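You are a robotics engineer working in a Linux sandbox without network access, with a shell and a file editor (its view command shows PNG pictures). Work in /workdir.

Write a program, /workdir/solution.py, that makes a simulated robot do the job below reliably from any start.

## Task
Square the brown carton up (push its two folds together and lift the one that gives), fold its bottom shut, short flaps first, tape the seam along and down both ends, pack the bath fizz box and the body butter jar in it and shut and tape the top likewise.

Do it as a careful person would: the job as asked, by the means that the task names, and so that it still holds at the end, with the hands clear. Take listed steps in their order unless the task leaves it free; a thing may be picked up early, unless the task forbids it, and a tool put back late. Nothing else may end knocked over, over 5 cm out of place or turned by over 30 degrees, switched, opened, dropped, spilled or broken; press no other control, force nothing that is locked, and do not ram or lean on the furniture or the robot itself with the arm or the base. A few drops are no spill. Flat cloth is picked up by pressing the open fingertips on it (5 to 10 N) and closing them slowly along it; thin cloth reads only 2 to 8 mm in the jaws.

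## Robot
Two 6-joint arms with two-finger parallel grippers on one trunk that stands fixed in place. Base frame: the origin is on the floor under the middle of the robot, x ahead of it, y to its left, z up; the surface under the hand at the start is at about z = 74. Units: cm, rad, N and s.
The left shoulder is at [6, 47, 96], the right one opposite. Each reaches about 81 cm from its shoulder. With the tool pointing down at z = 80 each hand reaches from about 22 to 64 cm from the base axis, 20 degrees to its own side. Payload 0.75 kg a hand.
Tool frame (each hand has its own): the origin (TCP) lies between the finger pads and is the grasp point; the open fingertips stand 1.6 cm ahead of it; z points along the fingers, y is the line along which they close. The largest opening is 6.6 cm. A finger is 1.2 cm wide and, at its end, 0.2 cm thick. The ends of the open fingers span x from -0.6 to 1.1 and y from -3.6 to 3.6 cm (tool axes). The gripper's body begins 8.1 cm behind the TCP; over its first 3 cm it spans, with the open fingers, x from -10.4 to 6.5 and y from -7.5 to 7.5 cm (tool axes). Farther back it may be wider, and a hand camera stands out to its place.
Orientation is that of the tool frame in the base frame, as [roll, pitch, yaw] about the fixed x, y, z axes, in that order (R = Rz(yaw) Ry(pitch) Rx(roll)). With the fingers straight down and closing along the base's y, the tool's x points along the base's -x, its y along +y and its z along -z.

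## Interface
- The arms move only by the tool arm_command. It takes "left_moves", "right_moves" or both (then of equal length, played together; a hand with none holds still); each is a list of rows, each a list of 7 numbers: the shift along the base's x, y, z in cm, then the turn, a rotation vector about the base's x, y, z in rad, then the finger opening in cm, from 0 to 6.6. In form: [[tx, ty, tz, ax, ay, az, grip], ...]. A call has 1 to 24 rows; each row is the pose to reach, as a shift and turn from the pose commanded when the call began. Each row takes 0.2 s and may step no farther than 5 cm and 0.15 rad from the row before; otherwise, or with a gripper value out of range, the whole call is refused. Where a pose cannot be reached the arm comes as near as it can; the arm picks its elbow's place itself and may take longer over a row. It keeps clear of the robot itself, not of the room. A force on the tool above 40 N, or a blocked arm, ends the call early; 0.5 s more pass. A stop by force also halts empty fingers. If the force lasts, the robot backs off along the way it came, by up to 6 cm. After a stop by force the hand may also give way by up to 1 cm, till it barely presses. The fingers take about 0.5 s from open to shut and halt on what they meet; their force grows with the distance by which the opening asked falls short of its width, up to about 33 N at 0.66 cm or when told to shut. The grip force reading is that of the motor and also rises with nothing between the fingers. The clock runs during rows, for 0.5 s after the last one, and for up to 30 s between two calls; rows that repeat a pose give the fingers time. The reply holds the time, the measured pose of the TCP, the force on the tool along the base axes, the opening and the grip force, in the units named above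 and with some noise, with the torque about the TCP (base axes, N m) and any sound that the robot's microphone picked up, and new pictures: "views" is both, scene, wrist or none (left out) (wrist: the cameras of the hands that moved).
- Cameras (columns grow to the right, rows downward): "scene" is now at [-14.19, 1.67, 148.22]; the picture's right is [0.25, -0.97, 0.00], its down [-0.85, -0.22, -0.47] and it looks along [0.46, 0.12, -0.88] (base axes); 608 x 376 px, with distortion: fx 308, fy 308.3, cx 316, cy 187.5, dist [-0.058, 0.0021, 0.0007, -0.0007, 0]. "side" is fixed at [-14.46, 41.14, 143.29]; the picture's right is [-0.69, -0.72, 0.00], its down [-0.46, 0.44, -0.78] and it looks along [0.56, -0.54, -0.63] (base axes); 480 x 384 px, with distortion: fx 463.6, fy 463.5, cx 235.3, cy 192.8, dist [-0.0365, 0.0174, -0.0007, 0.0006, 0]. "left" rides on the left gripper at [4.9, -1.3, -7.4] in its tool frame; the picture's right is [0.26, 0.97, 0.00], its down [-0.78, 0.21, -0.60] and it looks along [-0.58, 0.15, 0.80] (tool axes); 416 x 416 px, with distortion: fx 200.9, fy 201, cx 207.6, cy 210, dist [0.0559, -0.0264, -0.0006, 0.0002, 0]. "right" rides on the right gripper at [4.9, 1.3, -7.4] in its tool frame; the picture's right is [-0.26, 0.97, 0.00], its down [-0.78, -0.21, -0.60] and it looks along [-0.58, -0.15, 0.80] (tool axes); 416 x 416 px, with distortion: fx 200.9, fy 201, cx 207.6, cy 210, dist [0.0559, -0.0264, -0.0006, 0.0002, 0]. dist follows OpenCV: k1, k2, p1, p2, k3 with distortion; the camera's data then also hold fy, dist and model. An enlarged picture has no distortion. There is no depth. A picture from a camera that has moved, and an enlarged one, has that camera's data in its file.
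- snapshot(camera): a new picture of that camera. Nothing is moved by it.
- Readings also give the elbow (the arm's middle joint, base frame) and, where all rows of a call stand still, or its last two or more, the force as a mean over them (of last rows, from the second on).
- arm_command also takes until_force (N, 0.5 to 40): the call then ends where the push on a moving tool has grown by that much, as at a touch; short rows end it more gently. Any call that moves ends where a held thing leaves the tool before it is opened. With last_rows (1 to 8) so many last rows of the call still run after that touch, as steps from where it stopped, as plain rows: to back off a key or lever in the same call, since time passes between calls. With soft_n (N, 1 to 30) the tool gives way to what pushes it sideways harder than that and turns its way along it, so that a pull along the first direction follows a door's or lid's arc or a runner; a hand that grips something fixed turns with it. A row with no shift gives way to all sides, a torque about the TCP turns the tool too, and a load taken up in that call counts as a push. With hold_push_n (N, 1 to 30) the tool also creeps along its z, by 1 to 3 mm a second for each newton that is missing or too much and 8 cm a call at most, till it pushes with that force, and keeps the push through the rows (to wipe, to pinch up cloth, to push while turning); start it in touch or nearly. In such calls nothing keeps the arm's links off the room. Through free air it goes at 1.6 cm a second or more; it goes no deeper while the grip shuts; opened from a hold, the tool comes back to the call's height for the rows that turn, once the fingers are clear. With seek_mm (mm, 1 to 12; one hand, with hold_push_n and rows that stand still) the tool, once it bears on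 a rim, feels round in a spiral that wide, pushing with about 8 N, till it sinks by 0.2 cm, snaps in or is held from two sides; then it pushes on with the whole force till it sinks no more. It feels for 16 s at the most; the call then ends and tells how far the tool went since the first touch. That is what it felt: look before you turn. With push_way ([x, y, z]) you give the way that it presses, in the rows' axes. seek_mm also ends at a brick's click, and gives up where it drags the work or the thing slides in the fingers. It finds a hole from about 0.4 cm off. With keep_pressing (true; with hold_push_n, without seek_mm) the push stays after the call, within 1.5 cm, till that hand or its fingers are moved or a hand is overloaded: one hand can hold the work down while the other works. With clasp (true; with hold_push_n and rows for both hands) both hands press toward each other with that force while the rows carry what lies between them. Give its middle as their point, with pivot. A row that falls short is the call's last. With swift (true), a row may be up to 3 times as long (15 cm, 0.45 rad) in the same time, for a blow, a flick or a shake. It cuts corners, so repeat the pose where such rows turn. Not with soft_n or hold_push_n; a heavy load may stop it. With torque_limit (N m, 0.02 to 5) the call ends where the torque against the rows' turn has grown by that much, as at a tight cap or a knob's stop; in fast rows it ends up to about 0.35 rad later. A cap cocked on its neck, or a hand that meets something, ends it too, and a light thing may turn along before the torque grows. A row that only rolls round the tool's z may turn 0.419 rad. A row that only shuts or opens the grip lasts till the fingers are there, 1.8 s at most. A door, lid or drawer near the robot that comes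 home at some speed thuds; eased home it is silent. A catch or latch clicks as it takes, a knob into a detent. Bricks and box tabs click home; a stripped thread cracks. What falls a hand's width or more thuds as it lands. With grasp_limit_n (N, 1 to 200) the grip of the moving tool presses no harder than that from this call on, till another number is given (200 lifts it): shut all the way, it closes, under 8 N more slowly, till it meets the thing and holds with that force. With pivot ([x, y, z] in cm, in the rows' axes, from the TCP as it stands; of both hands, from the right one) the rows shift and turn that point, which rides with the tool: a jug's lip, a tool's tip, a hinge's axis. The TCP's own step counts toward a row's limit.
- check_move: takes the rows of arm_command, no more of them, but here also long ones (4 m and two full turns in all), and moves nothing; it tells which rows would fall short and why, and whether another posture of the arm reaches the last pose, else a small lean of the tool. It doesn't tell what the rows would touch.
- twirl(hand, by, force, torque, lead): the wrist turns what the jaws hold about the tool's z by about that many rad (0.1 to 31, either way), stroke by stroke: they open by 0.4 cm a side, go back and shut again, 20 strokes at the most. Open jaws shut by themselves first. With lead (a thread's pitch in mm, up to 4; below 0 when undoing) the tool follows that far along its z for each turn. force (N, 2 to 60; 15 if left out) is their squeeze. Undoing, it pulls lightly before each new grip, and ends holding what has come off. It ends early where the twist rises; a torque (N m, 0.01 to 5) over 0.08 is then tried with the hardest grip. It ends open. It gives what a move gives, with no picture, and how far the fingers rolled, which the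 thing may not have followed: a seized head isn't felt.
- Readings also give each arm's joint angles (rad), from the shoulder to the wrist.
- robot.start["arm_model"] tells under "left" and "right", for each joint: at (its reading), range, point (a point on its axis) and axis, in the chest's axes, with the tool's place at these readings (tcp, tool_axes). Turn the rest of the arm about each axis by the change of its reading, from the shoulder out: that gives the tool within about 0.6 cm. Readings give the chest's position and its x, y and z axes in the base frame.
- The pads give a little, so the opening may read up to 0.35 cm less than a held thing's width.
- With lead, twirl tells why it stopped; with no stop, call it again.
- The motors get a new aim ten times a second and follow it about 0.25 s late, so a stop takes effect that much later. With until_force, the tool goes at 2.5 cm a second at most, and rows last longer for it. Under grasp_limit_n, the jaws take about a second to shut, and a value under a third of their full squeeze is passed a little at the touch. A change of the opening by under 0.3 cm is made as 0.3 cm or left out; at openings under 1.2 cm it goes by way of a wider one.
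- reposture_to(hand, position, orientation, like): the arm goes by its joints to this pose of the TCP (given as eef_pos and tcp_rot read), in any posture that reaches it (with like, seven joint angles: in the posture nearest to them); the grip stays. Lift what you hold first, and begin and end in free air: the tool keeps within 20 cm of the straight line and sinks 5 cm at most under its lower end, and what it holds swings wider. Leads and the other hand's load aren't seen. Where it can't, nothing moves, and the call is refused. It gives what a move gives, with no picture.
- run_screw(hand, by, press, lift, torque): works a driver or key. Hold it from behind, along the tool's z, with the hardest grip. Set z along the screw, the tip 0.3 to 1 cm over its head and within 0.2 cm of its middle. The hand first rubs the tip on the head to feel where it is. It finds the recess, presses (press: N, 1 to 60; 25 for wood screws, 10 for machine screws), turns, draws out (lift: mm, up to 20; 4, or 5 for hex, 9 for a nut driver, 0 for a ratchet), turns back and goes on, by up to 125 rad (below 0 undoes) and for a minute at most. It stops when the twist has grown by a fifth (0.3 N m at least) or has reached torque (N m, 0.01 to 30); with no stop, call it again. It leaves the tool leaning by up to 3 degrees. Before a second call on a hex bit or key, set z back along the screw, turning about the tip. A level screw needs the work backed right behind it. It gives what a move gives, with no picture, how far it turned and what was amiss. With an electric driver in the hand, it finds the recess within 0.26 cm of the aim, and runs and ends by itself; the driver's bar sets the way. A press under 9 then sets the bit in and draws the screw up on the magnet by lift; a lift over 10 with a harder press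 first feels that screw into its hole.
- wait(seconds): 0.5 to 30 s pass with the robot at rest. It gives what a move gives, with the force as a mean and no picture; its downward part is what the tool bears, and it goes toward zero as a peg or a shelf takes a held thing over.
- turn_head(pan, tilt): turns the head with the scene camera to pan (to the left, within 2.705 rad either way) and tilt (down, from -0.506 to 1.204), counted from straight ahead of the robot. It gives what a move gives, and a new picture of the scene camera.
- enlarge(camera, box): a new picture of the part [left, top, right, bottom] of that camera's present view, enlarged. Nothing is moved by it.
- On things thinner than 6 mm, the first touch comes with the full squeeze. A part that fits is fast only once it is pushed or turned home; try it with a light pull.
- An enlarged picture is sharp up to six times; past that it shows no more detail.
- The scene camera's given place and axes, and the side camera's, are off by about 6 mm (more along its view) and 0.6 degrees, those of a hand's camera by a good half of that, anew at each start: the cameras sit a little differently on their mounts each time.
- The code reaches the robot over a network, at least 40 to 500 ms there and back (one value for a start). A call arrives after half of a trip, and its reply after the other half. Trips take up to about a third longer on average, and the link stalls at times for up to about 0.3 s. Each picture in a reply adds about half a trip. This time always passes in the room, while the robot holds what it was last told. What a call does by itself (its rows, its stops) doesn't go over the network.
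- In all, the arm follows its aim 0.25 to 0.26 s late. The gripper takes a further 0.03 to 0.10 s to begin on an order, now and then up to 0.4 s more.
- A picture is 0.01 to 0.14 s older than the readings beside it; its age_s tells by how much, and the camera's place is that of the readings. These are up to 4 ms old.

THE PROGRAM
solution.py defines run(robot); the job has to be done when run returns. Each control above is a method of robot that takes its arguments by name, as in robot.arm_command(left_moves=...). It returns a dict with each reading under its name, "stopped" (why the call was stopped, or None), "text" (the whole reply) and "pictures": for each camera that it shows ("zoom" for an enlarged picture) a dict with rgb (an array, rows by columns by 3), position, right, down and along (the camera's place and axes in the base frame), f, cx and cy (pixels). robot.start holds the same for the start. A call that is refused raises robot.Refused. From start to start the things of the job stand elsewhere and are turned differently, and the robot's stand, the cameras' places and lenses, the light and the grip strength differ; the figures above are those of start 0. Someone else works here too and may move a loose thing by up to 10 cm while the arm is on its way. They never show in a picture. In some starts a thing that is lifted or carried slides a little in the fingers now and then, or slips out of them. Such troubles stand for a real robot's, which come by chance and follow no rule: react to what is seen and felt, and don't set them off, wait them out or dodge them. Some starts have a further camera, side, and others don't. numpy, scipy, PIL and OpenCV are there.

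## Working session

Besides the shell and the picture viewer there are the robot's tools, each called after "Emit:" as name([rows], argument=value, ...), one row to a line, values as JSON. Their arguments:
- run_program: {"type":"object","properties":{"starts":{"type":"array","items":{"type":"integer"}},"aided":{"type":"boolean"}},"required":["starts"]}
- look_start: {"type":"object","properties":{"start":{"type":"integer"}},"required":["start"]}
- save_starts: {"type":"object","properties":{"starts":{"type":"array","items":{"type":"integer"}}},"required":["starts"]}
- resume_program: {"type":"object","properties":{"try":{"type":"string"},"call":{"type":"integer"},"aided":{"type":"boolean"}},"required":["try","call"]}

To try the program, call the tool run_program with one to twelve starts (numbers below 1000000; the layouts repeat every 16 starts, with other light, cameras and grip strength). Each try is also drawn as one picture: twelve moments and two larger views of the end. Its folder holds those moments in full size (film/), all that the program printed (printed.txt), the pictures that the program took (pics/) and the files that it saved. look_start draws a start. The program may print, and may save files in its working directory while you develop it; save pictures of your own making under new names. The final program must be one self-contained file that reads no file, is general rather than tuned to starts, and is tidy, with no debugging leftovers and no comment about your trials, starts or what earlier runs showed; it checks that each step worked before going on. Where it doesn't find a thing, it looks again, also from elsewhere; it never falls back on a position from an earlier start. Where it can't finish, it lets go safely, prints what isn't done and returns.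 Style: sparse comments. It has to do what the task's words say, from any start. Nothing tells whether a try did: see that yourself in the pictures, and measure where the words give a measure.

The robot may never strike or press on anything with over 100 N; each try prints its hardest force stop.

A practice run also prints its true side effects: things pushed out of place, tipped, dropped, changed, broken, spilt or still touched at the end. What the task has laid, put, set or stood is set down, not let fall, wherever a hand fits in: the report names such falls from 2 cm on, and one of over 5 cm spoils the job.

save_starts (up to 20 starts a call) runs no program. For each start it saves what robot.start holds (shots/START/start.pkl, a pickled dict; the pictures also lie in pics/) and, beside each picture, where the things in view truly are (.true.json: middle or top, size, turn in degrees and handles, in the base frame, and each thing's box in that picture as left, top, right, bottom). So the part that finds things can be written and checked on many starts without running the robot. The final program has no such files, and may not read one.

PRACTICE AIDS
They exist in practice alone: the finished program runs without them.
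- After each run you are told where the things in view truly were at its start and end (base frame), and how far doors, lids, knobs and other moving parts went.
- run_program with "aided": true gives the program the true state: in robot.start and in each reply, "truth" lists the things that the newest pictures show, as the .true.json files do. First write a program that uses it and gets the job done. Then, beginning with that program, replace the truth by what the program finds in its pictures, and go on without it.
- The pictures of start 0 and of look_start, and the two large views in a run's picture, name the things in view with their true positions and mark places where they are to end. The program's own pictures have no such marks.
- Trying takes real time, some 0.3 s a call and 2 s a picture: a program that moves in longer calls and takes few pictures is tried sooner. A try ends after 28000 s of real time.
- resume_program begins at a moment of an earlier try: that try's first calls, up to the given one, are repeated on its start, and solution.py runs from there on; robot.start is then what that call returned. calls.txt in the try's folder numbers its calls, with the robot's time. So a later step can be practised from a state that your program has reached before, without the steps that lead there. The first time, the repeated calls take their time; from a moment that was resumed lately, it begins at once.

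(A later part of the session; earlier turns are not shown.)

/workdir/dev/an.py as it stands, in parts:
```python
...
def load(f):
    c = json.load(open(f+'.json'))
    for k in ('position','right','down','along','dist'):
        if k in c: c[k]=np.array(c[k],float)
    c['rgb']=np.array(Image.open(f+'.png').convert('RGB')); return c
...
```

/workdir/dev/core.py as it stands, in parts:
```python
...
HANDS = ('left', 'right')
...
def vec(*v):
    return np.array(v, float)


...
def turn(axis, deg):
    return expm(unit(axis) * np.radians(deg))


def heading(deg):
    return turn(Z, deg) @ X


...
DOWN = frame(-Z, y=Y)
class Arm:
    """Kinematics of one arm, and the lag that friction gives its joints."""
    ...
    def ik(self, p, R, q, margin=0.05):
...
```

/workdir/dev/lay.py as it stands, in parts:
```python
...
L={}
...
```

View /workdir/pics/m.png

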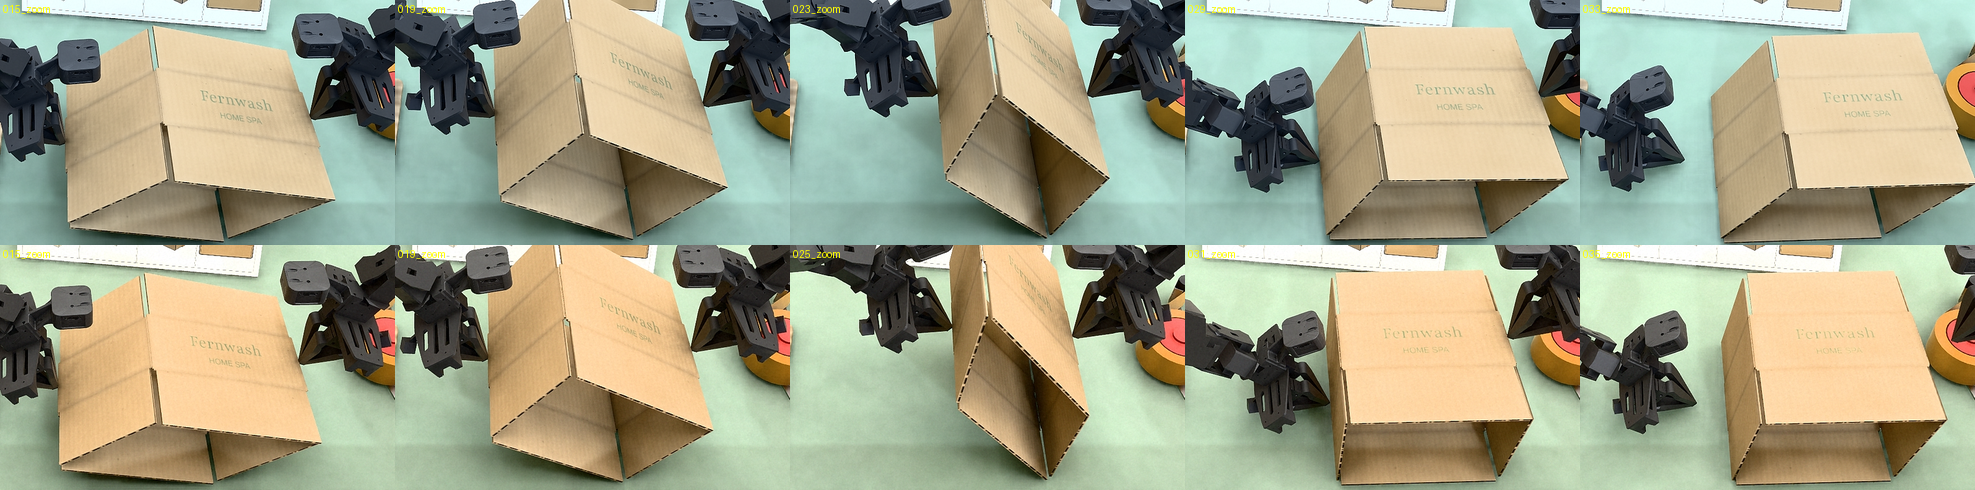

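```bash
cd /workdir && head -12 runs/015_start44/calls.txt | cut -c1-200; cat > dev/reach.py <<'EOF'
import sys,pickle; sys.path.insert(0,'/workdir/dev')
from core import *
np.set_printoptions(precision=2,suppress=True,linewidth=170)
st=pickle.load(open('/workdir/shots/12/start.pkl','rb')); A={h:Arm(st,h) for h in HANDS}
ROLLER=vec(23.5,-3.4,0); HR=(turn(Y,-38)@DOWN).T; Hp=vec(0,0,1.4)-HR@vec(4.3,0,-1.7)
def pose(P,lean,az):
    R=turn(Z,az)@turn(Y,90-lean)@turn(X,90)@HR.T
    return P-R@(Hp+HR@ROLLER),R
for cx,cy in((35,-8),(35,-14),(38,-8),(38,-14)):
  for az in(10,0,-15,-30):
    out=''
    for top in(90.5,83):
        u=heading(az); c=vec(cx,cy,top); q=vec(0.3,0.2,1.9,1.2,1.2,0.3); Q=[]; miss=0; W=[]
        for s,z,l in((12,-4.5,-8),(12,0,-8),(10,1.2,0),(5,1.2,10),(0,1.2,30),(-10,1.2,55),(-12,0,62),(-12,-4.5,62),(-12,-4.5,35)):
            p,R=pose(c+s*u+z*Z,l,az); q,m=A['right'].ik(p,R,q); Q.append(q); miss=max(miss,m); W.append(p-20*R[:,2])
        Q=np.array(Q); W=np.array(W); d=np.linalg.norm(W-A['right'].shoulder,axis=1)
        out+=f' | miss {miss:.1f} d {d.min():.0f}-{d.max():.0f} q1 {Q[:,0].max():.1f} q3 {Q[:,2].max():.2f} q4 {Q[:,3].min():.1f}..{Q[:,3].max():.1f} q5 {Q[:,4].min():.1f}..{Q[:,4].max():.2f} wx {W[:,0].min():.0f}'
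    print(cx,cy,az,out)
EOF
python3 dev/reach.py
```

```text
1 0.9 s reposture_to
2 1.9 s reposture_to
3 3.3 s turn_head
4 7.9 s arm_command
5 8.7 s arm_command
6 10.4 s arm_command
7 11.6 s arm_command
8 12.5 s arm_command
9 15.1 s arm_command
10 16.2 s arm_command
11 17.6 s arm_command
12 19.1 s arm_command
35 -8 10  | miss 57.1 d 20-64 q1 0.8 q3 0.08 q4 0.9..1.7 q5 1.7..2.15 wx -1 | miss 35.5 d 19-61 q1 2.2 q3 3.06 q4 0.9..3.0 q5 0.2..1.54 wx -1
35 -8 0  | miss 26.7 d 27-60 q1 2.0 q3 2.41 q4 -1.8..0.9 q5 0.3..1.53 wx -4 | miss 0.0 d 26-57 q1 2.0 q3 2.46 q4 0.9..1.3 q5 -1.1..1.30 wx -4
35 -8 -15  | miss 23.4 d 37-55 q1 1.9 q3 2.04 q4 -1.6..0.9 q5 0.4..1.17 wx -7 | miss 28.3 d 33-52 q1 1.9 q3 2.17 q4 -1.7..1.0 q5 0.2..1.12 wx -7
35 -8 -30  | miss 20.4 d 42-49 q1 1.8 q3 1.78 q4 -1.4..0.9 q5 0.6..1.30 wx -6 | miss 25.9 d 38-47 q1 1.8 q3 1.96 q4 -1.4..1.1 q5 0.3..1.27 wx -6
35 -14 10  | miss 26.2 d 16-61 q1 2.1 q3 2.82 q4 -1.8..0.9 q5 0.3..1.66 wx -1 | miss 0.0 d 13-59 q1 2.1 q3 2.90 q4 -0.5..1.2 q5 -1.2..1.52 wx -1
35 -14 0  | miss 26.9 d 22-58 q1 2.1 q3 2.59 q4 -1.7..0.9 q5 0.4..1.49 wx -4 | miss 0.0 d 20-55 q1 2.1 q3 2.65 q4 0.9..1.3 q5 -1.1..1.33 wx -4
35 -14 -15  | miss 25.1 d 32-53 q1 2.0 q3 2.24 q4 -1.6..0.9 q5 0.4..1.23 wx -7 | miss 30.7 d 28-50 q1 2.0 q3 2.38 q4 -1.7..1.0 q5 0.2..1.17 wx -7
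35 -14 -30  | miss 22.1 d 38-48 q1 1.9 q3 1.98 q4 -1.4..0.9 q5 0.6..1.31 wx -6 | miss 28.1 d 34-44 q1 1.9 q3 2.16 q4 -1.5..1.1 q5 0.4..1.28 wx -6
38 -8 10  | miss 56.1 d 20-66 q1 0.8 q3 0.08 q4 0.8..1.7 q5 1.7..2.15 wx 2 | miss 58.8 d 18-64 q1 0.8 q3 0.08 q4 0.9..1.7 q5 1.6..2.15 wx 2
38 -8 0  | miss 52.9 d 26-63 q1 0.9 q3 0.19 q4 0.8..1.6 q5 1.6..2.15 wx -1 | miss 0.0 d 25-60 q1 1.9 q3 2.49 q4 0.9..1.2 q5 -1.0..1.43 wx -1
38 -8 -15  | miss 23.8 d 37-57 q1 1.8 q3 2.04 q4 -1.6..0.8 q5 0.4..1.24 wx -4 | miss 28.9 d 33-54 q1 1.8 q3 2.17 q4 -1.7..0.9 q5 0.2..1.08 wx -4
38 -8 -30  | miss 19.7 d 43-52 q1 1.8 q3 1.75 q4 -1.4..0.8 q5 0.6..1.24 wx -3 | miss 25.6 d 39-48 q1 1.8 q3 1.92 q4 -1.5..1.0 q5 0.4..1.21 wx -3
38 -14 10  | miss 62.6 d 14-64 q1 0.5 q3 0.08 q4 0.9..1.7 q5 1.5..2.15 wx 2 | miss 54.5 d 12-61 q1 3.0 q3 3.06 q4 0.9..3.0 q5 0.2..2.15 wx 2
38 -14 0  | miss 27.3 d 21-61 q1 1.9 q3 2.63 q4 -1.8..0.9 q5 0.2..1.67 wx -1 | miss 0.0 d 19-58 q1 1.9 q3 2.69 q4 0.8..1.2 q5 -1.1..1.41 wx -1
38 -14 -15  | miss 25.4 d 31-56 q1 1.9 q3 2.26 q4 -1.6..0.9 q5 0.4..1.28 wx -4 | miss 31.3 d 28-52 q1 1.9 q3 2.38 q4 -1.8..1.0 q5 0.1..1.13 wx -4
38 -14 -30  | miss 22.3 d 38-50 q1 1.8 q3 1.96 q4 -1.4..0.9 q5 0.6..1.25 wx -3 | miss 27.8 d 35-47 q1 1.8 q3 2.12 q4 -1.5..1.1 q5 0.4..1.22 wx -3
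```

```bash
cd /workdir; ls; ls dev runs; cat dev/core.py
```

```text
dev
last.sh
mont.py
pics
runs
shots
solution.py
start0
dev:
an.py
core.py
dbg.py
e1.py
e2.py
e3.py
e4.py
e5.py
e6.py
e7.py
e8.py
kin.py
lay.py
lib0.py
mock.py
reach.py

runs:
002_start0
003_start0
004_start3
005_start3
006_start3
007_start12
007_start3
008_start12
009_start12
010_start12
010_start28
011_start12
012_start12
013_start12
014_start12
015_start12
015_start28
015_start44
import cv2
import numpy as np
from scipy.spatial.transform import Rotation as Rot

HANDS = ('left', 'right')
X, Y, Z = np.eye(3)
TIP = 1.6


class Trouble(Exception):
    """A step that cannot be carried out."""


def vec(*v):
    return np.array(v, float)


def unit(v):
    v = np.asarray(v, float)
    return v / np.linalg.norm(v)


def expm(w):
    return cv2.Rodrigues(np.asarray(w, float))[0]


def logm(R):
    return Rot.from_matrix(R).as_rotvec()


def turn(axis, deg):
    return expm(unit(axis) * np.radians(deg))


def heading(deg):
    return turn(Z, deg) @ X


def frame(z, x=None, y=None):
    z = unit(z)
    if x is None:
        x = np.cross(y, z)
    x = unit(x - z * (x @ z))
    return np.column_stack([x, np.cross(z, x), z])


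DOWN = frame(-Z, y=Y)


class Arm:
    """Kinematics of one arm, and the lag that friction gives its joints."""

    def __init__(self, start, side):
        model = start['arm_model'][side]
        chest = vec(*start['chest position'])
        self.side = side
        self.used = [i for i, a in enumerate(model['axis']) if np.any(a)]
        self.q0 = np.array(model['at'])[self.used]
        self.limits = np.array(model['range'])[self.used]
        self.points = np.array(model['point'])[self.used] + chest
        self.axes = np.array([unit(model['axis'][i]) for i in self.used])
        self.tcp = vec(*model['tcp']) + chest
        self.R0 = Rot.from_matrix(np.array(model['tool_axes']).T).as_matrix()
        self.shoulder = self.points[1]
        self.grip = start[side + '_opening']
        self.trim = np.zeros(6)

    def fk(self, q):
        R, t, points, axes = np.eye(3), np.zeros(3), [], []
        for a, p, d in zip(self.axes, self.points, q - self.q0):
            points.append(R @ p + t)
            axes.append(R @ a)
            M = expm(a * d)
            t, R = t + R @ (p - M @ p), R @ M
        return R @ self.tcp + t, R @ self.R0, np.array(points), np.array(axes)

    def ik(self, p, R, q, margin=0.05):
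        weight = vec(1, 1, 1, 20, 20, 20)
        for _ in range(40):
            P, Q, points, axes = self.fk(q)
            e = np.r_[p - P, logm(R @ Q.T)] * weight
            if e @ e < 1e-5:
                break
            J = np.vstack([np.cross(axes, P - points).T, axes.T]) * weight[:, None]
            d = np.linalg.solve(J.T @ J + 0.05 * np.eye(6), J.T @ e)
            q = np.clip(q + d * min(1, 0.4 / np.abs(d).max()),
                        self.limits[:, 0] + margin, self.limits[:, 1] - margin)
        return q, np.sqrt(e @ e)

    def lag_band(self, q):
        reach = np.hypot(*(self.fk(q)[2][4] - self.shoulder)[:2])
        return vec(-4, 0, -4, -6, -6, -4) / 1e3, vec(4, 8 + 0.8 * reach, 17, 6, 7, 4) / 1e3


class Rig:
    """Cartesian moves of both arms, with their friction made up for."""

    def __init__(self, robot):
        self.robot = robot
        self.read = robot.start
        self.cams = dict(robot.start.get('pictures') or {})
        self.arm = {h: Arm(robot.start, h) for h in HANDS}
        for h in HANDS:
            self.sync(h)

    def pos(self, h):
        return vec(*self.read[h + '_eef_pos'])

    def rot(self, h):
        return Rot.from_euler('xyz', self.read[h + '_tcp_rot']).as_matrix()

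    def tip(self, h):
        return self.pos(h) + TIP * self.rot(h)[:, 2]

    def joints(self, h):
        return np.array(self.read[h + '_joint angles'])[self.arm[h].used]

    def force(self, h):
        return vec(*self.read[h + '_force'])

    def opening(self, h):
        return self.read[h + '_opening']

    def lag(self, h):
        return self.pos(h) - self.arm[h].p

    def take(self, reply):
        if 'left_eef_pos' in reply:
            self.read = reply
        self.cams.update(reply.get('pictures') or {})
        return reply

    def sync(self, h):
        a = self.arm[h]
        a.p, a.R, a.q = self.pos(h), self.rot(h), self.joints(h)
        a.sent, a.off = (a.p, a.R), -a.trim

    def repose(self, h, p=None, R=None, like=None):
        p = self.pos(h) if p is None else p
        R = self.rot(h) if R is None else R
        like = self.read[h + '_joint angles'] if like is None else np.insert(like, 2, 0).tolist()
        self.take(self.robot.reposture_to(hand=h, position=p.tolist(), like=like,
                                          orientation=Rot.from_matrix(R).as_euler('xyz').tolist()))
        self.sync(h)
        a = self.arm[h]
        a.sent = (p, R)
        a.off = a.q - a.ik(p, R, a.q, 0)[0] - a.trim

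    def plan(self, paths, speed, spin):
        """Rows of (aim, joints, lag, pose to send, grip) for each hand."""
        rows = {h: [] for h in paths}
        last = {h: (self.arm[h].p, self.arm[h].R, self.arm[h].grip) for h in paths}
        state = {h: (self.arm[h].q, self.arm[h].off) for h in paths}
        for step in zip(*paths.values()):
            aim = {h: tuple(old if new is None else new for new, old in zip(s, last[h]))
                   for h, s in zip(paths, step)}
            swing = {h: logm(aim[h][1] @ last[h][1].T) for h in paths}
            n = max(max(np.linalg.norm(aim[h][0] - last[h][0]) / speed,
                        np.linalg.norm(swing[h]) / spin) for h in paths)
            n = max(1, int(np.ceil(n / 0.2 - 1e-6)))
            for h in paths:
                a, (p0, R0, _), (q, off) = self.arm[h], last[h], state[h]
                for k in range(1, n + 1):
                    p, R = p0 + (aim[h][0] - p0) * k / n, expm(swing[h] * k / n) @ R0
                    new, miss = a.ik(p, R, q)
                    if miss > 0.3:
                        raise Trouble(f'the {h} hand cannot reach {np.round(p)}')
                    low, high = a.lag_band(new)
                    off = np.clip(off - 6 * (new - q), np.minimum(low, off), np.maximum(high, off))
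                    q = new
                    rows[h].append(((p, R), q, off, a.fk(q - off - a.trim)[:2], aim[h][2]))
                state[h] = (q, off)
            last = aim
        return rows

    def move(self, paths, speed=14.0, spin=0.55, **options):
        """Follows lists of (position, orientation, grip), None for 'as it is'. False if stopped."""
        rows = self.plan(paths, min(speed, 20), min(spin, 0.65))
        sent = {h: self.arm[h].sent for h in rows}
        ready = []
        for step in zip(*rows.values()):
            step = dict(zip(rows, step))
            swing = {h: logm(r[3][1] @ sent[h][1].T) for h, r in step.items()}
            n = int(max(max(np.linalg.norm(r[3][0] - sent[h][0]) / 4.9, np.linalg.norm(swing[h]) / 0.148)
                        for h, r in step.items())) + 1
            for k in range(1, n + 1):
                ready.append({h: (*r[:3], (sent[h][0] + (r[3][0] - sent[h][0]) * k / n,
                                           expm(swing[h] * k / n) @ sent[h][1]), r[4])
                              for h, r in step.items()})
            sent = {h: r[3] for h, r in step.items()}
        for i in range(0, len(ready), 24):
            part = ready[i:i + 24]
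            moves = {h + '_moves': [[*(r[h][3][0] - self.arm[h].sent[0]).tolist(),
                                     *logm(r[h][3][1] @ self.arm[h].sent[1].T).tolist(),
                                     float(np.clip(r[h][4], 0, 6.6))] for r in part] for h in rows}
            reply = self.take(self.robot.arm_command(**moves, **options))
            for h, r in part[-1].items():
                a = self.arm[h]
                (a.p, a.R), a.q, a.off, a.sent, a.grip = r
            short = [h for h in rows if any(k.startswith(h + ' hand out of reach') for k in reply)]
            if reply['stopped'] or short:
                for h in rows if reply['stopped'] else short:
                    self.sync(h)
                return False
        return True

    def go(self, h, p=None, R=None, grip=None, **options):
        return self.move({h: [(p, R, grip)]}, **options)

    def shift(self, h, d, **options):
        return self.go(h, self.arm[h].p + d, **options)

    def settle(self, *hands):
        """In free air: takes up what the hands are still off their aims."""
        for h in hands:
            a = self.arm[h]
            now = self.joints(h)
            low, high = a.lag_band(now)
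            edge = (a.off <= low + 1e-4) | (a.off >= high - 1e-4)
            a.trim = np.clip(a.trim + (now - a.q) * edge, -0.03, 0.03)
            a.off = a.off + (now - a.q) * ~edge
            a.q = now
        self.move({h: [(None, None, None)] for h in hands})


def project(cam, points):
    d = np.asarray(points, float) - cam['position']
    depth = d @ cam['along']
    x, y = d @ cam['right'] / depth, d @ cam['down'] / depth
    if 'dist' in cam:
        k1, k2, p1, p2, k3 = cam['dist']
        r2 = x * x + y * y
        s = 1 + k1 * r2 + k2 * r2 ** 2 + k3 * r2 ** 3
        x, y = (x * s + 2 * p1 * x * y + p2 * (r2 + 2 * x * x),
                y * s + p1 * (r2 + 2 * y * y) + 2 * p2 * x * y)
    return np.stack([cam['cx'] + cam['f'] * x, cam['cy'] + cam.get('fy', cam['f']) * y], -1)
```

```bash
cd /workdir; cat dev/dbg.py; cat dev/e8.py; cat last.sh; cat dev/mock.py
```

```text
import json, pickle, os
from PIL import Image
np.set_printoptions(precision=2, suppress=True, linewidth=160)
def log(*a):
    with open('log.txt','a') as f: print(*a, file=f)
def truth(g): return {t['name']:t for t in g.read.get('truth') or []}
def fmt(v,d=1): return ','.join(f'{x:.{d}f}' for x in v)
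def state(g, tag='', hands=HANDS, rot=False):
    T = truth(g); out = f"{tag} t={g.read['clock']:.0f} "
    c = T.get('brown carton')
    if c: out += f"C={fmt(c['centre'])} y{c['yaw']:.0f} t{c['tilt']} "
    for n in sorted(T):
        t = T[n]
        if 'now' in t and (abs(t['now'])>0.5 and 'flap' in n or 'left wall' in n or 'right wall' in n and 'brown carton left wall' not in T): out += ''.join(w[0] for w in n.split()[2:])+f"={t['now']:.0f} "
    for h in hands:
        out += f"| {h[0]} {fmt(g.tip(h))} e={fmt(g.lag(h))} F={fmt(g.force(h),0)} "
        if rot: out += f"re={fmt(np.degrees(logm(g.rot(h)@g.arm[h].R.T)))} o={g.opening(h)} "
    log(out+(' STOP' if g.read['stopped'] else '')+''.join(' SHORT '+str(v)[:110] for k,v in g.read.items() if 'out of reach' in k))
    with open('truth.jsonl','a') as fo: fo.write(json.dumps({'tag':tag,'t':g.read['clock'],'truth':g.read.get('truth'),'aim':{h:[g.arm[h].p.tolist(),g.arm[h].R.tolist()] for h in HANDS},'r':{k:v for k,v in g.read.items() if k not in('pictures','truth','arm_model')}})+'\n')
def snap(g,cam): return g.take(g.robot.snapshot(camera=cam))['pictures'][cam]
def zoom(g,cam,P,half):
    c = g.cams[cam]; H,W = c['rgb'].shape[:2]
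    u,v = project(c,P); hw = half*c['f']/np.linalg.norm(np.asarray(P)-c['position']); hh = hw*H/W
    box = [int(max(0,u-hw)),int(max(0,v-hh)),int(min(W,u+hw)),int(min(H,v+hh))]
    try: return g.take(g.robot.enlarge(camera=cam,box=box))['pictures']['zoom']
    except g.robot.Refused as e: log('refused',e)
def head(g,pan,tilt): return g.take(g.robot.turn_head(pan=pan,tilt=tilt))
def tp(P,R,grip=None): return (np.asarray(P,float)-TIP*R[:,2],R,grip)
import re, time
def which():
    m = re.search(r'start(\d+)', os.getcwd())
    return int(m.group(1)) if m else -1
def tl(g,*names):
    T=truth(g)
    for n in T:
        if any(k in n for k in names): log('   ',{k:v for k,v in T[n].items() if k not in('box','size','moves','shut_open')})
ROLLER = vec(23.5,-3.4,0)
def gun_truth(g, R0):
    from scipy.optimize import least_squares
    t = truth(g).get('red tape gun')
    if not t: return None
    c,o = vec(*t['centre']),vec(*t['handles'][0])
    def res(w):
        R=expm(w)@R0; dy=(np.arctan2(R[1,0],R[0,0])-np.radians(t['yaw'])+np.pi)%(2*np.pi)-np.pi
        return np.r_[(R@vec(9.34,1.70,0)-(c-o))/0.05, dy*np.hypot(*R[:2,0])/0.006, (np.arccos(R[2,2])-np.radians(t['tilt']))/0.006, w/0.2]
    R=expm(least_squares(res,np.zeros(3)).x)@R0
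    return (o+c-R@vec(9.34,1.70,0))/2, R
class Held:
    def __init__(s,g,phi=38,gx=4.3):
        s.g=g; s.R=(turn(Y,-phi)@DOWN).T; s.p=vec(0,0,1.4)-s.R@vec(gx,0,-1.7)
    def measure(s,tag=''):
        g=s.g; m=gun_truth(g,g.rot('right')@s.R)
        if m is None or np.linalg.norm(m[0]-g.pos('right'))>9: log('   no gun'); return
        R=g.rot('right').T@m[1]; p=g.rot('right').T@(m[0]-g.pos('right'))
        log(f'   gun {tag} roller={fmt(m[0]+m[1]@ROLLER)} axis={fmt(m[1][:,2],2)} dR={fmt(np.degrees(logm(s.R.T@R)))} droller={fmt(p+R@ROLLER-s.p-s.R@ROLLER)}')
        return p,R
    def update(s,tag=''):
        m=s.measure(tag)
        if m: s.p,s.R=m
    def pose(s,P,lean,az=0):
        Rg=turn(Z,az)@turn(Y,90-lean)@turn(X,90); R=Rg@s.R.T
        return (vec(*P)-R@(s.p+s.R@ROLLER),R,0)
def pick_gun(g,gx=4.3):
    g.go('right',vec(30,-28,106)); head(g,-0.5,0.85)
    t = truth(g).get('red tape gun',{'yaw':10,'handles':[[32.1,-46.3,76.9]]}); G = turn(Z,t['yaw']); o = vec(*t['handles'][0])
    R = G@DOWN; p = o+G@vec(gx,0,-0.2)
    g.move({'right':[(p+12*Z,R,5),(p+5*Z,R,5)]}); g.settle('right')
    g.go('right',p,speed=6); g.go('right',grip=0); g.take(g.robot.wait(seconds=0.5))
    g.shift('right',G@vec(3,0,20),speed=8)
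    return Held(g),p,R
def run(robot):
    g = Rig(robot); s = which()
    for h in HANDS: g.repose(h)
    head(g,0.0,0.85)
    c = vec(*truth(g)['brown carton']['centre']); yaw=truth(g)['brown carton']['yaw']
    Q = turn(Z,yaw+90); W = lambda *v: vec(c[0],c[1],0)+Q@vec(*v)
    def RL(t): return Q@frame(turn(X,-t)@-Z, x=Y)
    def RR(t): return Q@frame(turn(X,t)@-Z, x=-Y)
    def wall():
        T=truth(g)
        return T['brown carton left wall']['now'] if 'brown carton left wall' in T else 180-T['brown carton back wall']['now']
    L,R = RL(22),RR(22)
    g.move({'left':[tp(W(0,13,82),L,0),tp(W(0,13,76),L,0)],'right':[tp(W(0,-28,82),R,0),tp(W(0,-28,76),R,0)]})
    g.settle(*HANDS)
    zl,zr=74.45,74.75
    for dl,dr in ((0,0),(0.15,0.15),(-0.1,0.3),(0.2,-0.2)):
        c = vec(*truth(g)['brown carton']['centre'])
        g.move({'left':[tp(W(0,12.5,zl+dl+.5),L),tp(W(0,11.3,zl+dl),L)],'right':[tp(W(0,-27.5,zr+dr+.5),R),tp(W(0,-26.3,zr+dr),R)]},speed=3)
        for k in range(3,7):
            yl,yr = 11.3-0.4*k, -26.3+0.4*k
            ok=g.move({'left':[tp(W(0,yl,zl+dl),L)],'right':[tp(W(0,yr,zr+dr),R)]},speed=2)
            if not ok or g.force('left')[1]-g.force('right')[1]>36: break
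        state(g,f'push{k}')
        g.move({'right':[tp(W(0,yr+.05,zr+dr+1.2),R),tp(W(0,yr+.3,zr+dr+3.2),R)]},speed=2); state(g,'up')
        if wall()>4 or s<0: break
        g.move({'right':[tp(W(0,yr,zr),R)]},speed=4)
        g.move({'left':[tp(W(0,yl+0.5,zl),L),tp(W(0,13,zl+0.3),L)],'right':[tp(W(0,yr-0.5,zr),R),tp(W(0,-28,zr+0.3),R)]},speed=4)
    def at(th,rho,tl_,tr_,mid,outl=0,outr=0):
        r,a=np.radians([rho,th-rho]); A=21*vec(0,np.cos(r),np.sin(r)); C=15*vec(0,-np.cos(a),np.sin(a))
        B=vec(0,mid-(A+C)[1]/2,74.35); L,R=RL(tl_),RR(tr_); d=min(1,rho/15)*0.8
        return {'left':tp(W(*(B+A+(0.1+outl)*Y))+L[:,2]*d+L[:,0]*0.5*d,L),'right':tp(W(*(B+C-outr*Y))+R[:,2]*0.7+R[:,0]*0.35,R)}
    def go(*a,speed=5):
        g.move({h:[v] for h,v in at(*a).items()},speed=speed); state(g,f'at {a[:2]}')
    if s==44:
        for th in (25,40,55,66): go(th,0,22,22,10.5-(21+15*np.cos(np.radians(th)))/2)
        g.take(robot.wait(seconds=25)); state(g,'held')
        for th in (55,40,25,10): go(th,0,22,22,10.5-(21+15*np.cos(np.radians(th)))/2)
        g.shift('right',vec(0,-4,0)); snap(g,'scene'); state(g,'released'); g.take(robot.wait(seconds=10)); state(g,'later')
        return
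    top={12:120,28:140}.get(s,130)
    for a in ((25,0,22,22,-6.8),(40,8,22,22,-7),(60,20,25,22,-7),(75,28,28,22,-8),(90,35,32,22,-9),(105,41,36,22,-10),(120,47,40,25,-11),(130,52,44,25,-12),(140,57,48,27,-12)):
        if a[0]<=top: go(*a)
        if a[0] in (60,90,top): zoom(g,'scene',W(0,-9,84),26)
    for a in ((top-10,40,50,25,-12),(top-25,25,52,22,-13),(top-40,10,52,22,-14),(top-50,4,48,22,-14)):
        go(*a)
    zoom(g,'scene',W(0,-9,84),26)
    g.move({'left':[(g.arm['left'].p+vec(0,4,0),None,None)],'right':[(g.arm['right'].p+vec(0,-6,0),None,None)]},speed=3); state(g,'released')
    g.take(robot.wait(seconds=10)); zoom(g,'scene',W(0,-9,84),26); state(g,'later')
#!/bin/bash
# usage: last.sh cols scale [glob]
R=$(ls -d /workdir/runs/* | tail -1); echo $R; cat $R/log.txt 2>/dev/null | tail -${N:-60}
python3 /workdir/mont.py /workdir/pics/m.png ${1:-3} ${2:-1} $(ls $R/pics/*${3:-zoom}.png | tail -${M:-12})
"""Dry run: python3 dev/mock.py START  (ideal arms, static truth)."""
import sys,os,pickle,json,copy,runpy,numpy as np
sys.path.insert(0,'/workdir/dev'); os.chdir('/workdir')
from core import *
from lay import L
class Mock:
    class Refused(Exception): pass
    def __init__(s,n):
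        s.start=pickle.load(open(f'/workdir/shots/{n%16}/start.pkl','rb'))
        T=dict(L[n%16]); T.setdefault('red tape gun',{'name':'red tape gun','centre':[41,-43,76.9],'yaw':10,'tilt':0,'handles':[[32.1,-46.3,76.9]]})
        s.start['truth']=list(T.values()); s.r={k:v for k,v in s.start.items() if k not in('pictures','arm_model')}; s.r['stopped']=None; s.r['text']=''
        s.arm={h:Arm(s.start,h) for h in HANDS}; s.q={h:np.array(s.start[h+'_joint angles'])[s.arm[h].used] for h in HANDS}
        s.cmd={h:s.arm[h].fk(s.q[h])[:2] for h in HANDS}; s.trace=[]; s.calls=0
    def put(s,h,p,R,like=None):
        a=s.arm[h]; q,miss=a.ik(p,R,s.q[h] if like is None else like,0)
        if miss>0.3: print('MOCK miss',h,p,miss)
        if like is None and np.abs(q-s.q[h]).max()>0.45: print('MOCK jump',h,np.round(p),np.round(q,2),np.round(s.q[h],2))
        s.q[h]=q; s.r[h+'_eef_pos']=list(p); s.r[h+'_tcp_rot']=list(Rot.from_matrix(R).as_euler('xyz')); s.r[h+'_joint angles']=list(np.insert(q,2,0))
    def reply(s,dt=0.5,pics=()):
        s.r['clock']+=dt; s.calls+=1; r=dict(s.r); r['pictures']={k:s.start['pictures'].get(k,s.start['pictures']['scene']) for k in pics}; return r
    def arm_command(s,left_moves=None,right_moves=None,**o):
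        M={h:m for h,m in(('left',left_moves),('right',right_moves)) if m}; n=len(next(iter(M.values())))
        for i in range(n):
            for h,m in M.items():
                p,R=s.cmd[h]; s.put(h,p+m[i][:3],expm(m[i][3:6])@R); s.r[h+'_opening']=m[i][6]
            s.trace.append((s.calls,dict(s.q),{h:s.r[h+'_opening'] for h in HANDS}))
        for h,m in M.items(): p,R=s.cmd[h]; s.cmd[h]=(p+m[-1][:3],expm(m[-1][3:6])@R)
        return s.reply(0.2*n+0.7)
    def reposture_to(s,hand,position,orientation,like=None):
        R=Rot.from_euler('xyz',orientation).as_matrix(); s.put(hand,np.array(position),R,np.delete(like,2)); s.cmd[hand]=(np.array(position),R); return s.reply(2)
    def snapshot(s,camera): return s.reply(.2,[camera])
    def enlarge(s,camera,box): return s.reply(.2,['zoom'])
    def turn_head(s,pan,tilt): return s.reply(1,['scene'])
    def wait(s,seconds): return s.reply(seconds)
if __name__=='__main__':
    n=int(sys.argv[1]); m=Mock(n); d=f'/tmp/mock_start{n}'; os.makedirs(d,exist_ok=True); os.chdir(d); os.system('rm -f log.txt truth.jsonl')
    try: runpy.run_path('/workdir/solution.py')['run'](m)
    finally:
        print('calls',m.calls,'clock',round(m.r['clock']))
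        for h in HANDS:
            Q=np.array([t[1][h] for t in m.trace]); print(h,'qmin',Q.min(0).round(2),'qmax',Q.max(0).round(2))
        pickle.dump(m.trace,open('trace.pkl','wb'))
```

View /workdir/start0/pics/000_scene.png

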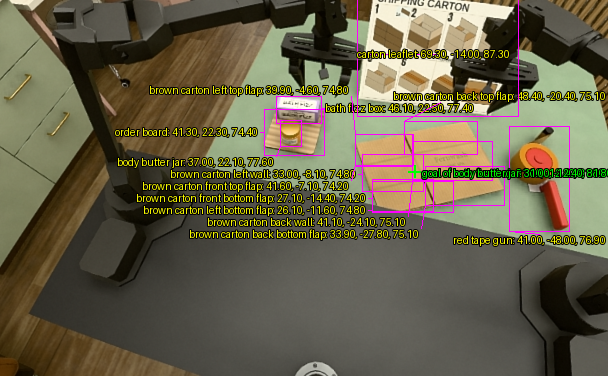

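```bash
cd /workdir; python3 -c "
import sys; sys.path.insert(0,'dev')
from lay import L
for k,v in L[12].items(): print(v)
"; ls shots/12 shots/12/pics runs/015_start28 runs/015_start28/pics; cat runs/015_start28/log.txt; cat runs/015_start28/printed.txt | head -30
```

```text
{'name': 'brown carton', 'centre': [34.7, -2.0, 74.2], 'size': [21.0, 8.6, 0.4], 'yaw': -87.0, 'tilt': 0, 'foot_top_z': [74.0, 74.3]}
{'name': 'bath fizz box', 'centre': [46.5, 24.6, 77.4], 'size': [12.5, 4.8, 5.0], 'yaw': -86.0, 'tilt': 0, 'foot_top_z': [74.9, 79.9], 'box': [129, 249, 174, 310]}
{'name': 'brown carton inside', 'top': [31.0, -2.2, 81.8], 'size': [19.8, 13.8], 'yaw': -87.0}
{'name': 'body butter jar', 'centre': [37.4, 24.4, 77.6], 'size': [5.7, 5.7, 5.4], 'yaw': -89.0, 'tilt': 0, 'foot_top_z': [74.9, 80.3], 'box': [174, 276, 198, 308]}
{'name': 'order board', 'centre': [41.7, 24.5, 74.4], 'size': [15.0, 17.0, 0.9], 'yaw': -89.0, 'tilt': 0, 'foot_top_z': [74.0, 74.9], 'box': [126, 262, 203, 332]}
{'name': 'brown carton left bottom flap', 'centre': [26.9, 0.6, 74.8], 'handles': [[24.0, -1.9, 74.9]], 'moves': 'turns', 'axis': [0.05, -1.0, 0.03], 'pivot': [30.7, 0.8, 74.8], 'now': 0.0, 'shut_open': [90.0, 0.0], 'box': [249, 211, 290, 259]}
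{'name': 'brown carton front bottom flap', 'centre': [26.6, -2.4, 74.2], 'handles': [[23.5, 0.8, 74.2]], 'moves': 'turns', 'axis': [-0.05, 1.0, 0.0], 'pivot': [30.4, -2.2, 74.2], 'now': 0.0, 'shut_open': [90.0, 0.0], 'box': [265, 204, 299, 264]}
{'name': 'brown carton left wall', 'centre': [34.6, 1.0, 74.8], 'moves': 'turns', 'axis': [-1.0, -0.05, 0.0], 'pivot': [35.0, -6.4, 74.9], 'now': 2.0, 'shut_open': [90.0, 0.0], 'box': [217, 202, 264, 246]}
{'name': 'brown carton back bottom flap', 'centre': [27.4, -17.4, 75.1], 'handles': [[24.6, -20.9, 75.1]], 'moves': 'turns', 'axis': [0.05, -1.0, 0.0], 'pivot': [31.2, -17.2, 75.1], 'now': 0.0, 'shut_open': [90.0, 0.0], 'box': [265, 158, 314, 218]}
{'name': 'brown carton back wall', 'centre': [35.6, -16.9, 75.1], 'moves': 'turns', 'axis': [-1.0, -0.05, 0.0], 'pivot': [36.1, -27.4, 74.9], 'now': 178.0, 'shut_open': [90.0, 0.0], 'box': [234, 149, 289, 211]}
{'name': 'brown carton left top flap', 'centre': [42.3, 1.5, 74.8], 'handles': [[45.3, 1.6, 74.8]], 'moves': 'turns', 'axis': [-0.05, 1.0, -0.03], 'pivot': [38.5, 1.3, 74.8], 'now': 0.0, 'shut_open': [90.0, 0.0], 'box': [195, 195, 235, 241]}
{'name': 'brown carton front top flap', 'centre': [42.9, -1.5, 74.2], 'handles': [[45.8, -1.4, 74.2]], 'moves': 'turns', 'axis': [0.05, -1.0, 0.0], 'pivot': [39.1, -1.7, 74.2], 'now': 0.0, 'shut_open': [90.0, 0.0], 'box': [194, 194, 234, 222]}
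{'name': 'brown carton back top flap', 'centre': [43.7, -16.5, 75.1], 'handles': [[46.6, -16.3, 75.1]], 'moves': 'turns', 'axis': [-0.05, 1.0, 0.0], 'pivot': [39.9, -16.7, 75.1], 'now': 0.0, 'shut_open': [90.0, 0.0], 'box': [209, 144, 259, 201]}
runs/015_start28:
calls.txt
film
film.png
log.txt
pics
printed.txt
solution.py
truth.jsonl

runs/015_start28/pics:
000_left.json
000_left.png
000_right.json
000_right.png
000_scene.json
000_scene.png
000_side.json
000_side.png
003_scene.json
003_scene.png
015_zoom.json
015_zoom.png
019_zoom.json
019_zoom.png
025_zoom.json
025_zoom.png
031_zoom.json
031_zoom.png
035_zoom.json
035_zoom.png

shots/12:
pics
start.pkl

shots/12/pics:
000_left.json
000_left.png
000_left.true.json
000_right.json
000_right.png
000_right.true.json
000_scene.json
000_scene.png
000_scene.true.json
000_side.json
000_side.png
000_side.true.json
push4 t=13 C=35.0,-2.1,74.2 y-87 t0 lw=2 | l 34.5,8.3,74.4 e=0.3,0.6,-0.0 F=-13,24,15 | r 36.6,-27.4,74.6 e=0.6,-0.7,-0.1 F=-8,-18,7 
up t=15 C=35.0,-2.1,74.2 y-87 t0 lw=15 | l 34.5,8.2,74.4 e=0.3,0.5,-0.0 F=-11,22,14 | r 36.4,-27.1,77.9 e=0.4,-0.7,-0.1 F=-1,-10,-7 
at (25, 0) t=16 C=35.0,-1.7,74.6 y-87 t2 lw=18 | l 34.5,8.7,74.4 e=0.4,0.1,0.1 F=9,-6,-4 | r 36.2,-26.4,79.9 e=0.2,-0.2,-0.1 F=-1,-5,-8 
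at (40, 8) t=18 C=34.8,-2.1,75.4 y-87 t4 lw=31 | l 34.2,8.3,76.3 e=0.1,0.4,-0.5 F=-2,6,-10 | r 36.2,-26.0,81.6 e=0.2,-0.2,0.1 F=-1,-6,-8 
at (60, 20) t=19 C=34.9,-3.0,77.2 y-87 t17 lw=55 | l 34.4,7.0,80.3 e=0.2,0.3,-0.4 F=-2,7,-7 | r 36.2,-25.0,83.4 e=0.3,-0.3,0.2 F=-1,-8,-5 
at (75, 28) t=21 C=35.2,-4.4,78.7 y-87 t26 lw=72 | l 34.9,5.0,83.2 e=0.5,0.6,-0.1 F=0,8,-5 | r 36.2,-24.6,84.8 e=0.3,-0.1,0.3 F=0,-6,-6 
at (90, 35) t=23 C=35.4,-6.4,80.0 y-88 t34 lw=89 | l 35.2,2.3,85.9 e=0.7,0.3,0.4 F=-2,12,-2 | r 36.1,-24.0,86.2 e=0.3,-0.1,0.3 F=-1,-5,-5 
at (105, 41) t=24 C=35.6,-8.4,80.9 y-89 t40 lw=105 | l 35.5,-0.5,87.6 e=0.8,0.4,0.4 F=-7,19,8 | r 36.1,-23.3,87.4 e=0.3,-0.0,0.4 F=-1,-5,-4 
at (120, 47) t=26 C=35.6,-10.9,81.8 y-89 t47 lw=123 | l 35.6,-3.7,89.4 e=0.8,0.0,0.5 F=-6,14,6 | r 35.9,-22.2,88.4 e=0.2,0.2,0.5 F=5,1,-3 
at (130, 52) t=27 C=35.7,-12.5,82.4 y-90 t52 lw=133 | l 35.7,-6.1,90.7 e=0.8,0.0,0.6 F=-7,17,8 | r 35.8,-21.9,88.7 e=0.1,0.1,0.4 F=-2,-3,-6 
at (140, 57) t=28 C=36.1,-12.9,82.5 y-93 t52 lw=135 | l 36.5,-6.5,90.7 e=1.4,1.0,-0.4 F=-8,30,6 | r 36.3,-21.7,88.9 e=0.6,-1.1,0.4 F=-12,-27,14 
at (130, 40) t=30 C=35.6,-14.1,80.6 y-90 t38 lw=131 | l 35.6,-6.0,87.0 e=0.7,0.2,-0.0 F=1,3,8 | r 35.7,-22.0,89.0 e=-0.1,-0.0,0.4 F=10,5,1 
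at (115, 25) t=32 C=35.6,-15.0,78.2 y-89 t23 lw=115 | l 35.3,-5.6,82.2 e=0.4,0.2,-0.2 F=0,1,4 | r 35.9,-24.5,89.1 e=0.0,0.0,0.5 F=8,4,2 
at (100, 10) t=34 C=35.7,-15.9,75.7 y-88 t9 lw=100 | l 35.3,-5.7,77.3 e=0.4,0.1,-0.2 F=-7,12,7 | r 36.0,-26.1,89.2 e=0.0,0.2,0.6 F=10,5,2 
at (90, 4) t=35 C=35.6,-15.8,74.2 y-88 t0 lw=89 | l 35.0,-5.1,75.6 e=0.1,-0.2,-0.0 F=-6,10,7 | r 36.0,-26.7,89.2 e=-0.0,0.3,0.6 F=10,5,1 
released t=38 C=35.6,-15.8,74.2 y-88 t0 lw=81 | l 34.9,-1.2,75.5 e=0.0,-0.2,-0.1 F=8,-10,-10 | r 36.0,-33.0,88.6 e=-0.0,-0.0,0.1 F=11,4,-4 
later t=48 C=35.6,-15.8,74.2 y-88 t0 lw=81 | l 34.9,-1.1,75.5 e=0.1,-0.1,-0.1 F=7,-10,-9 | r 35.9,-33.1,88.6 e=-0.1,-0.1,0.1 F=11,2,-3 
```

```bash
cd /workdir; ls pics | head -50; ls runs/002_start0/pics | head -40; cat runs/015_start28/calls.txt | head -50
```

```text
all0.png
all1.png
lay.png
m.png
m2.png
000_left.json
000_left.png
000_right.json
000_right.png
000_scene.json
000_scene.png
000_side.json
000_side.png
001_left.json
001_left.png
001_right.json
001_right.png
001_scene.json
001_scene.png
002_left.json
002_left.png
002_right.json
002_right.png
002_scene.json
002_scene.png
003_scene.json
003_scene.png
004_zoom.json
004_zoom.png
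005_zoom.json
005_zoom.png
006_zoom.json
006_zoom.png
007_zoom.json
007_zoom.png
008_zoom.json
008_zoom.png
009_zoom.json
009_zoom.png
010_zoom.json
010_zoom.png
011_zoom.json
011_zoom.png
012_zoom.json
012_zoom.png
1 0.9 s reposture_to
2 1.8 s reposture_to
3 3.2 s turn_head
4 7.8 s arm_command
5 8.7 s arm_command
6 10.4 s arm_command
7 11.7 s arm_command
8 12.6 s arm_command
9 15.3 s arm_command
10 16.4 s arm_command
11 17.9 s arm_command
12 19.4 s arm_command
13 19.5 s enlarge
14 21.1 s arm_command
15 22.6 s arm_command
16 22.8 s enlarge
17 24.4 s arm_command
18 26.0 s arm_command
19 27.3 s arm_command
20 28.4 s arm_command
21 28.5 s enlarge
22 30.3 s arm_command
23 32.0 s arm_command
24 33.7 s arm_command
25 34.8 s arm_command
26 35.0 s enlarge
27 37.8 s arm_command
28 48.4 s wait
29 48.6 s enlarge
```

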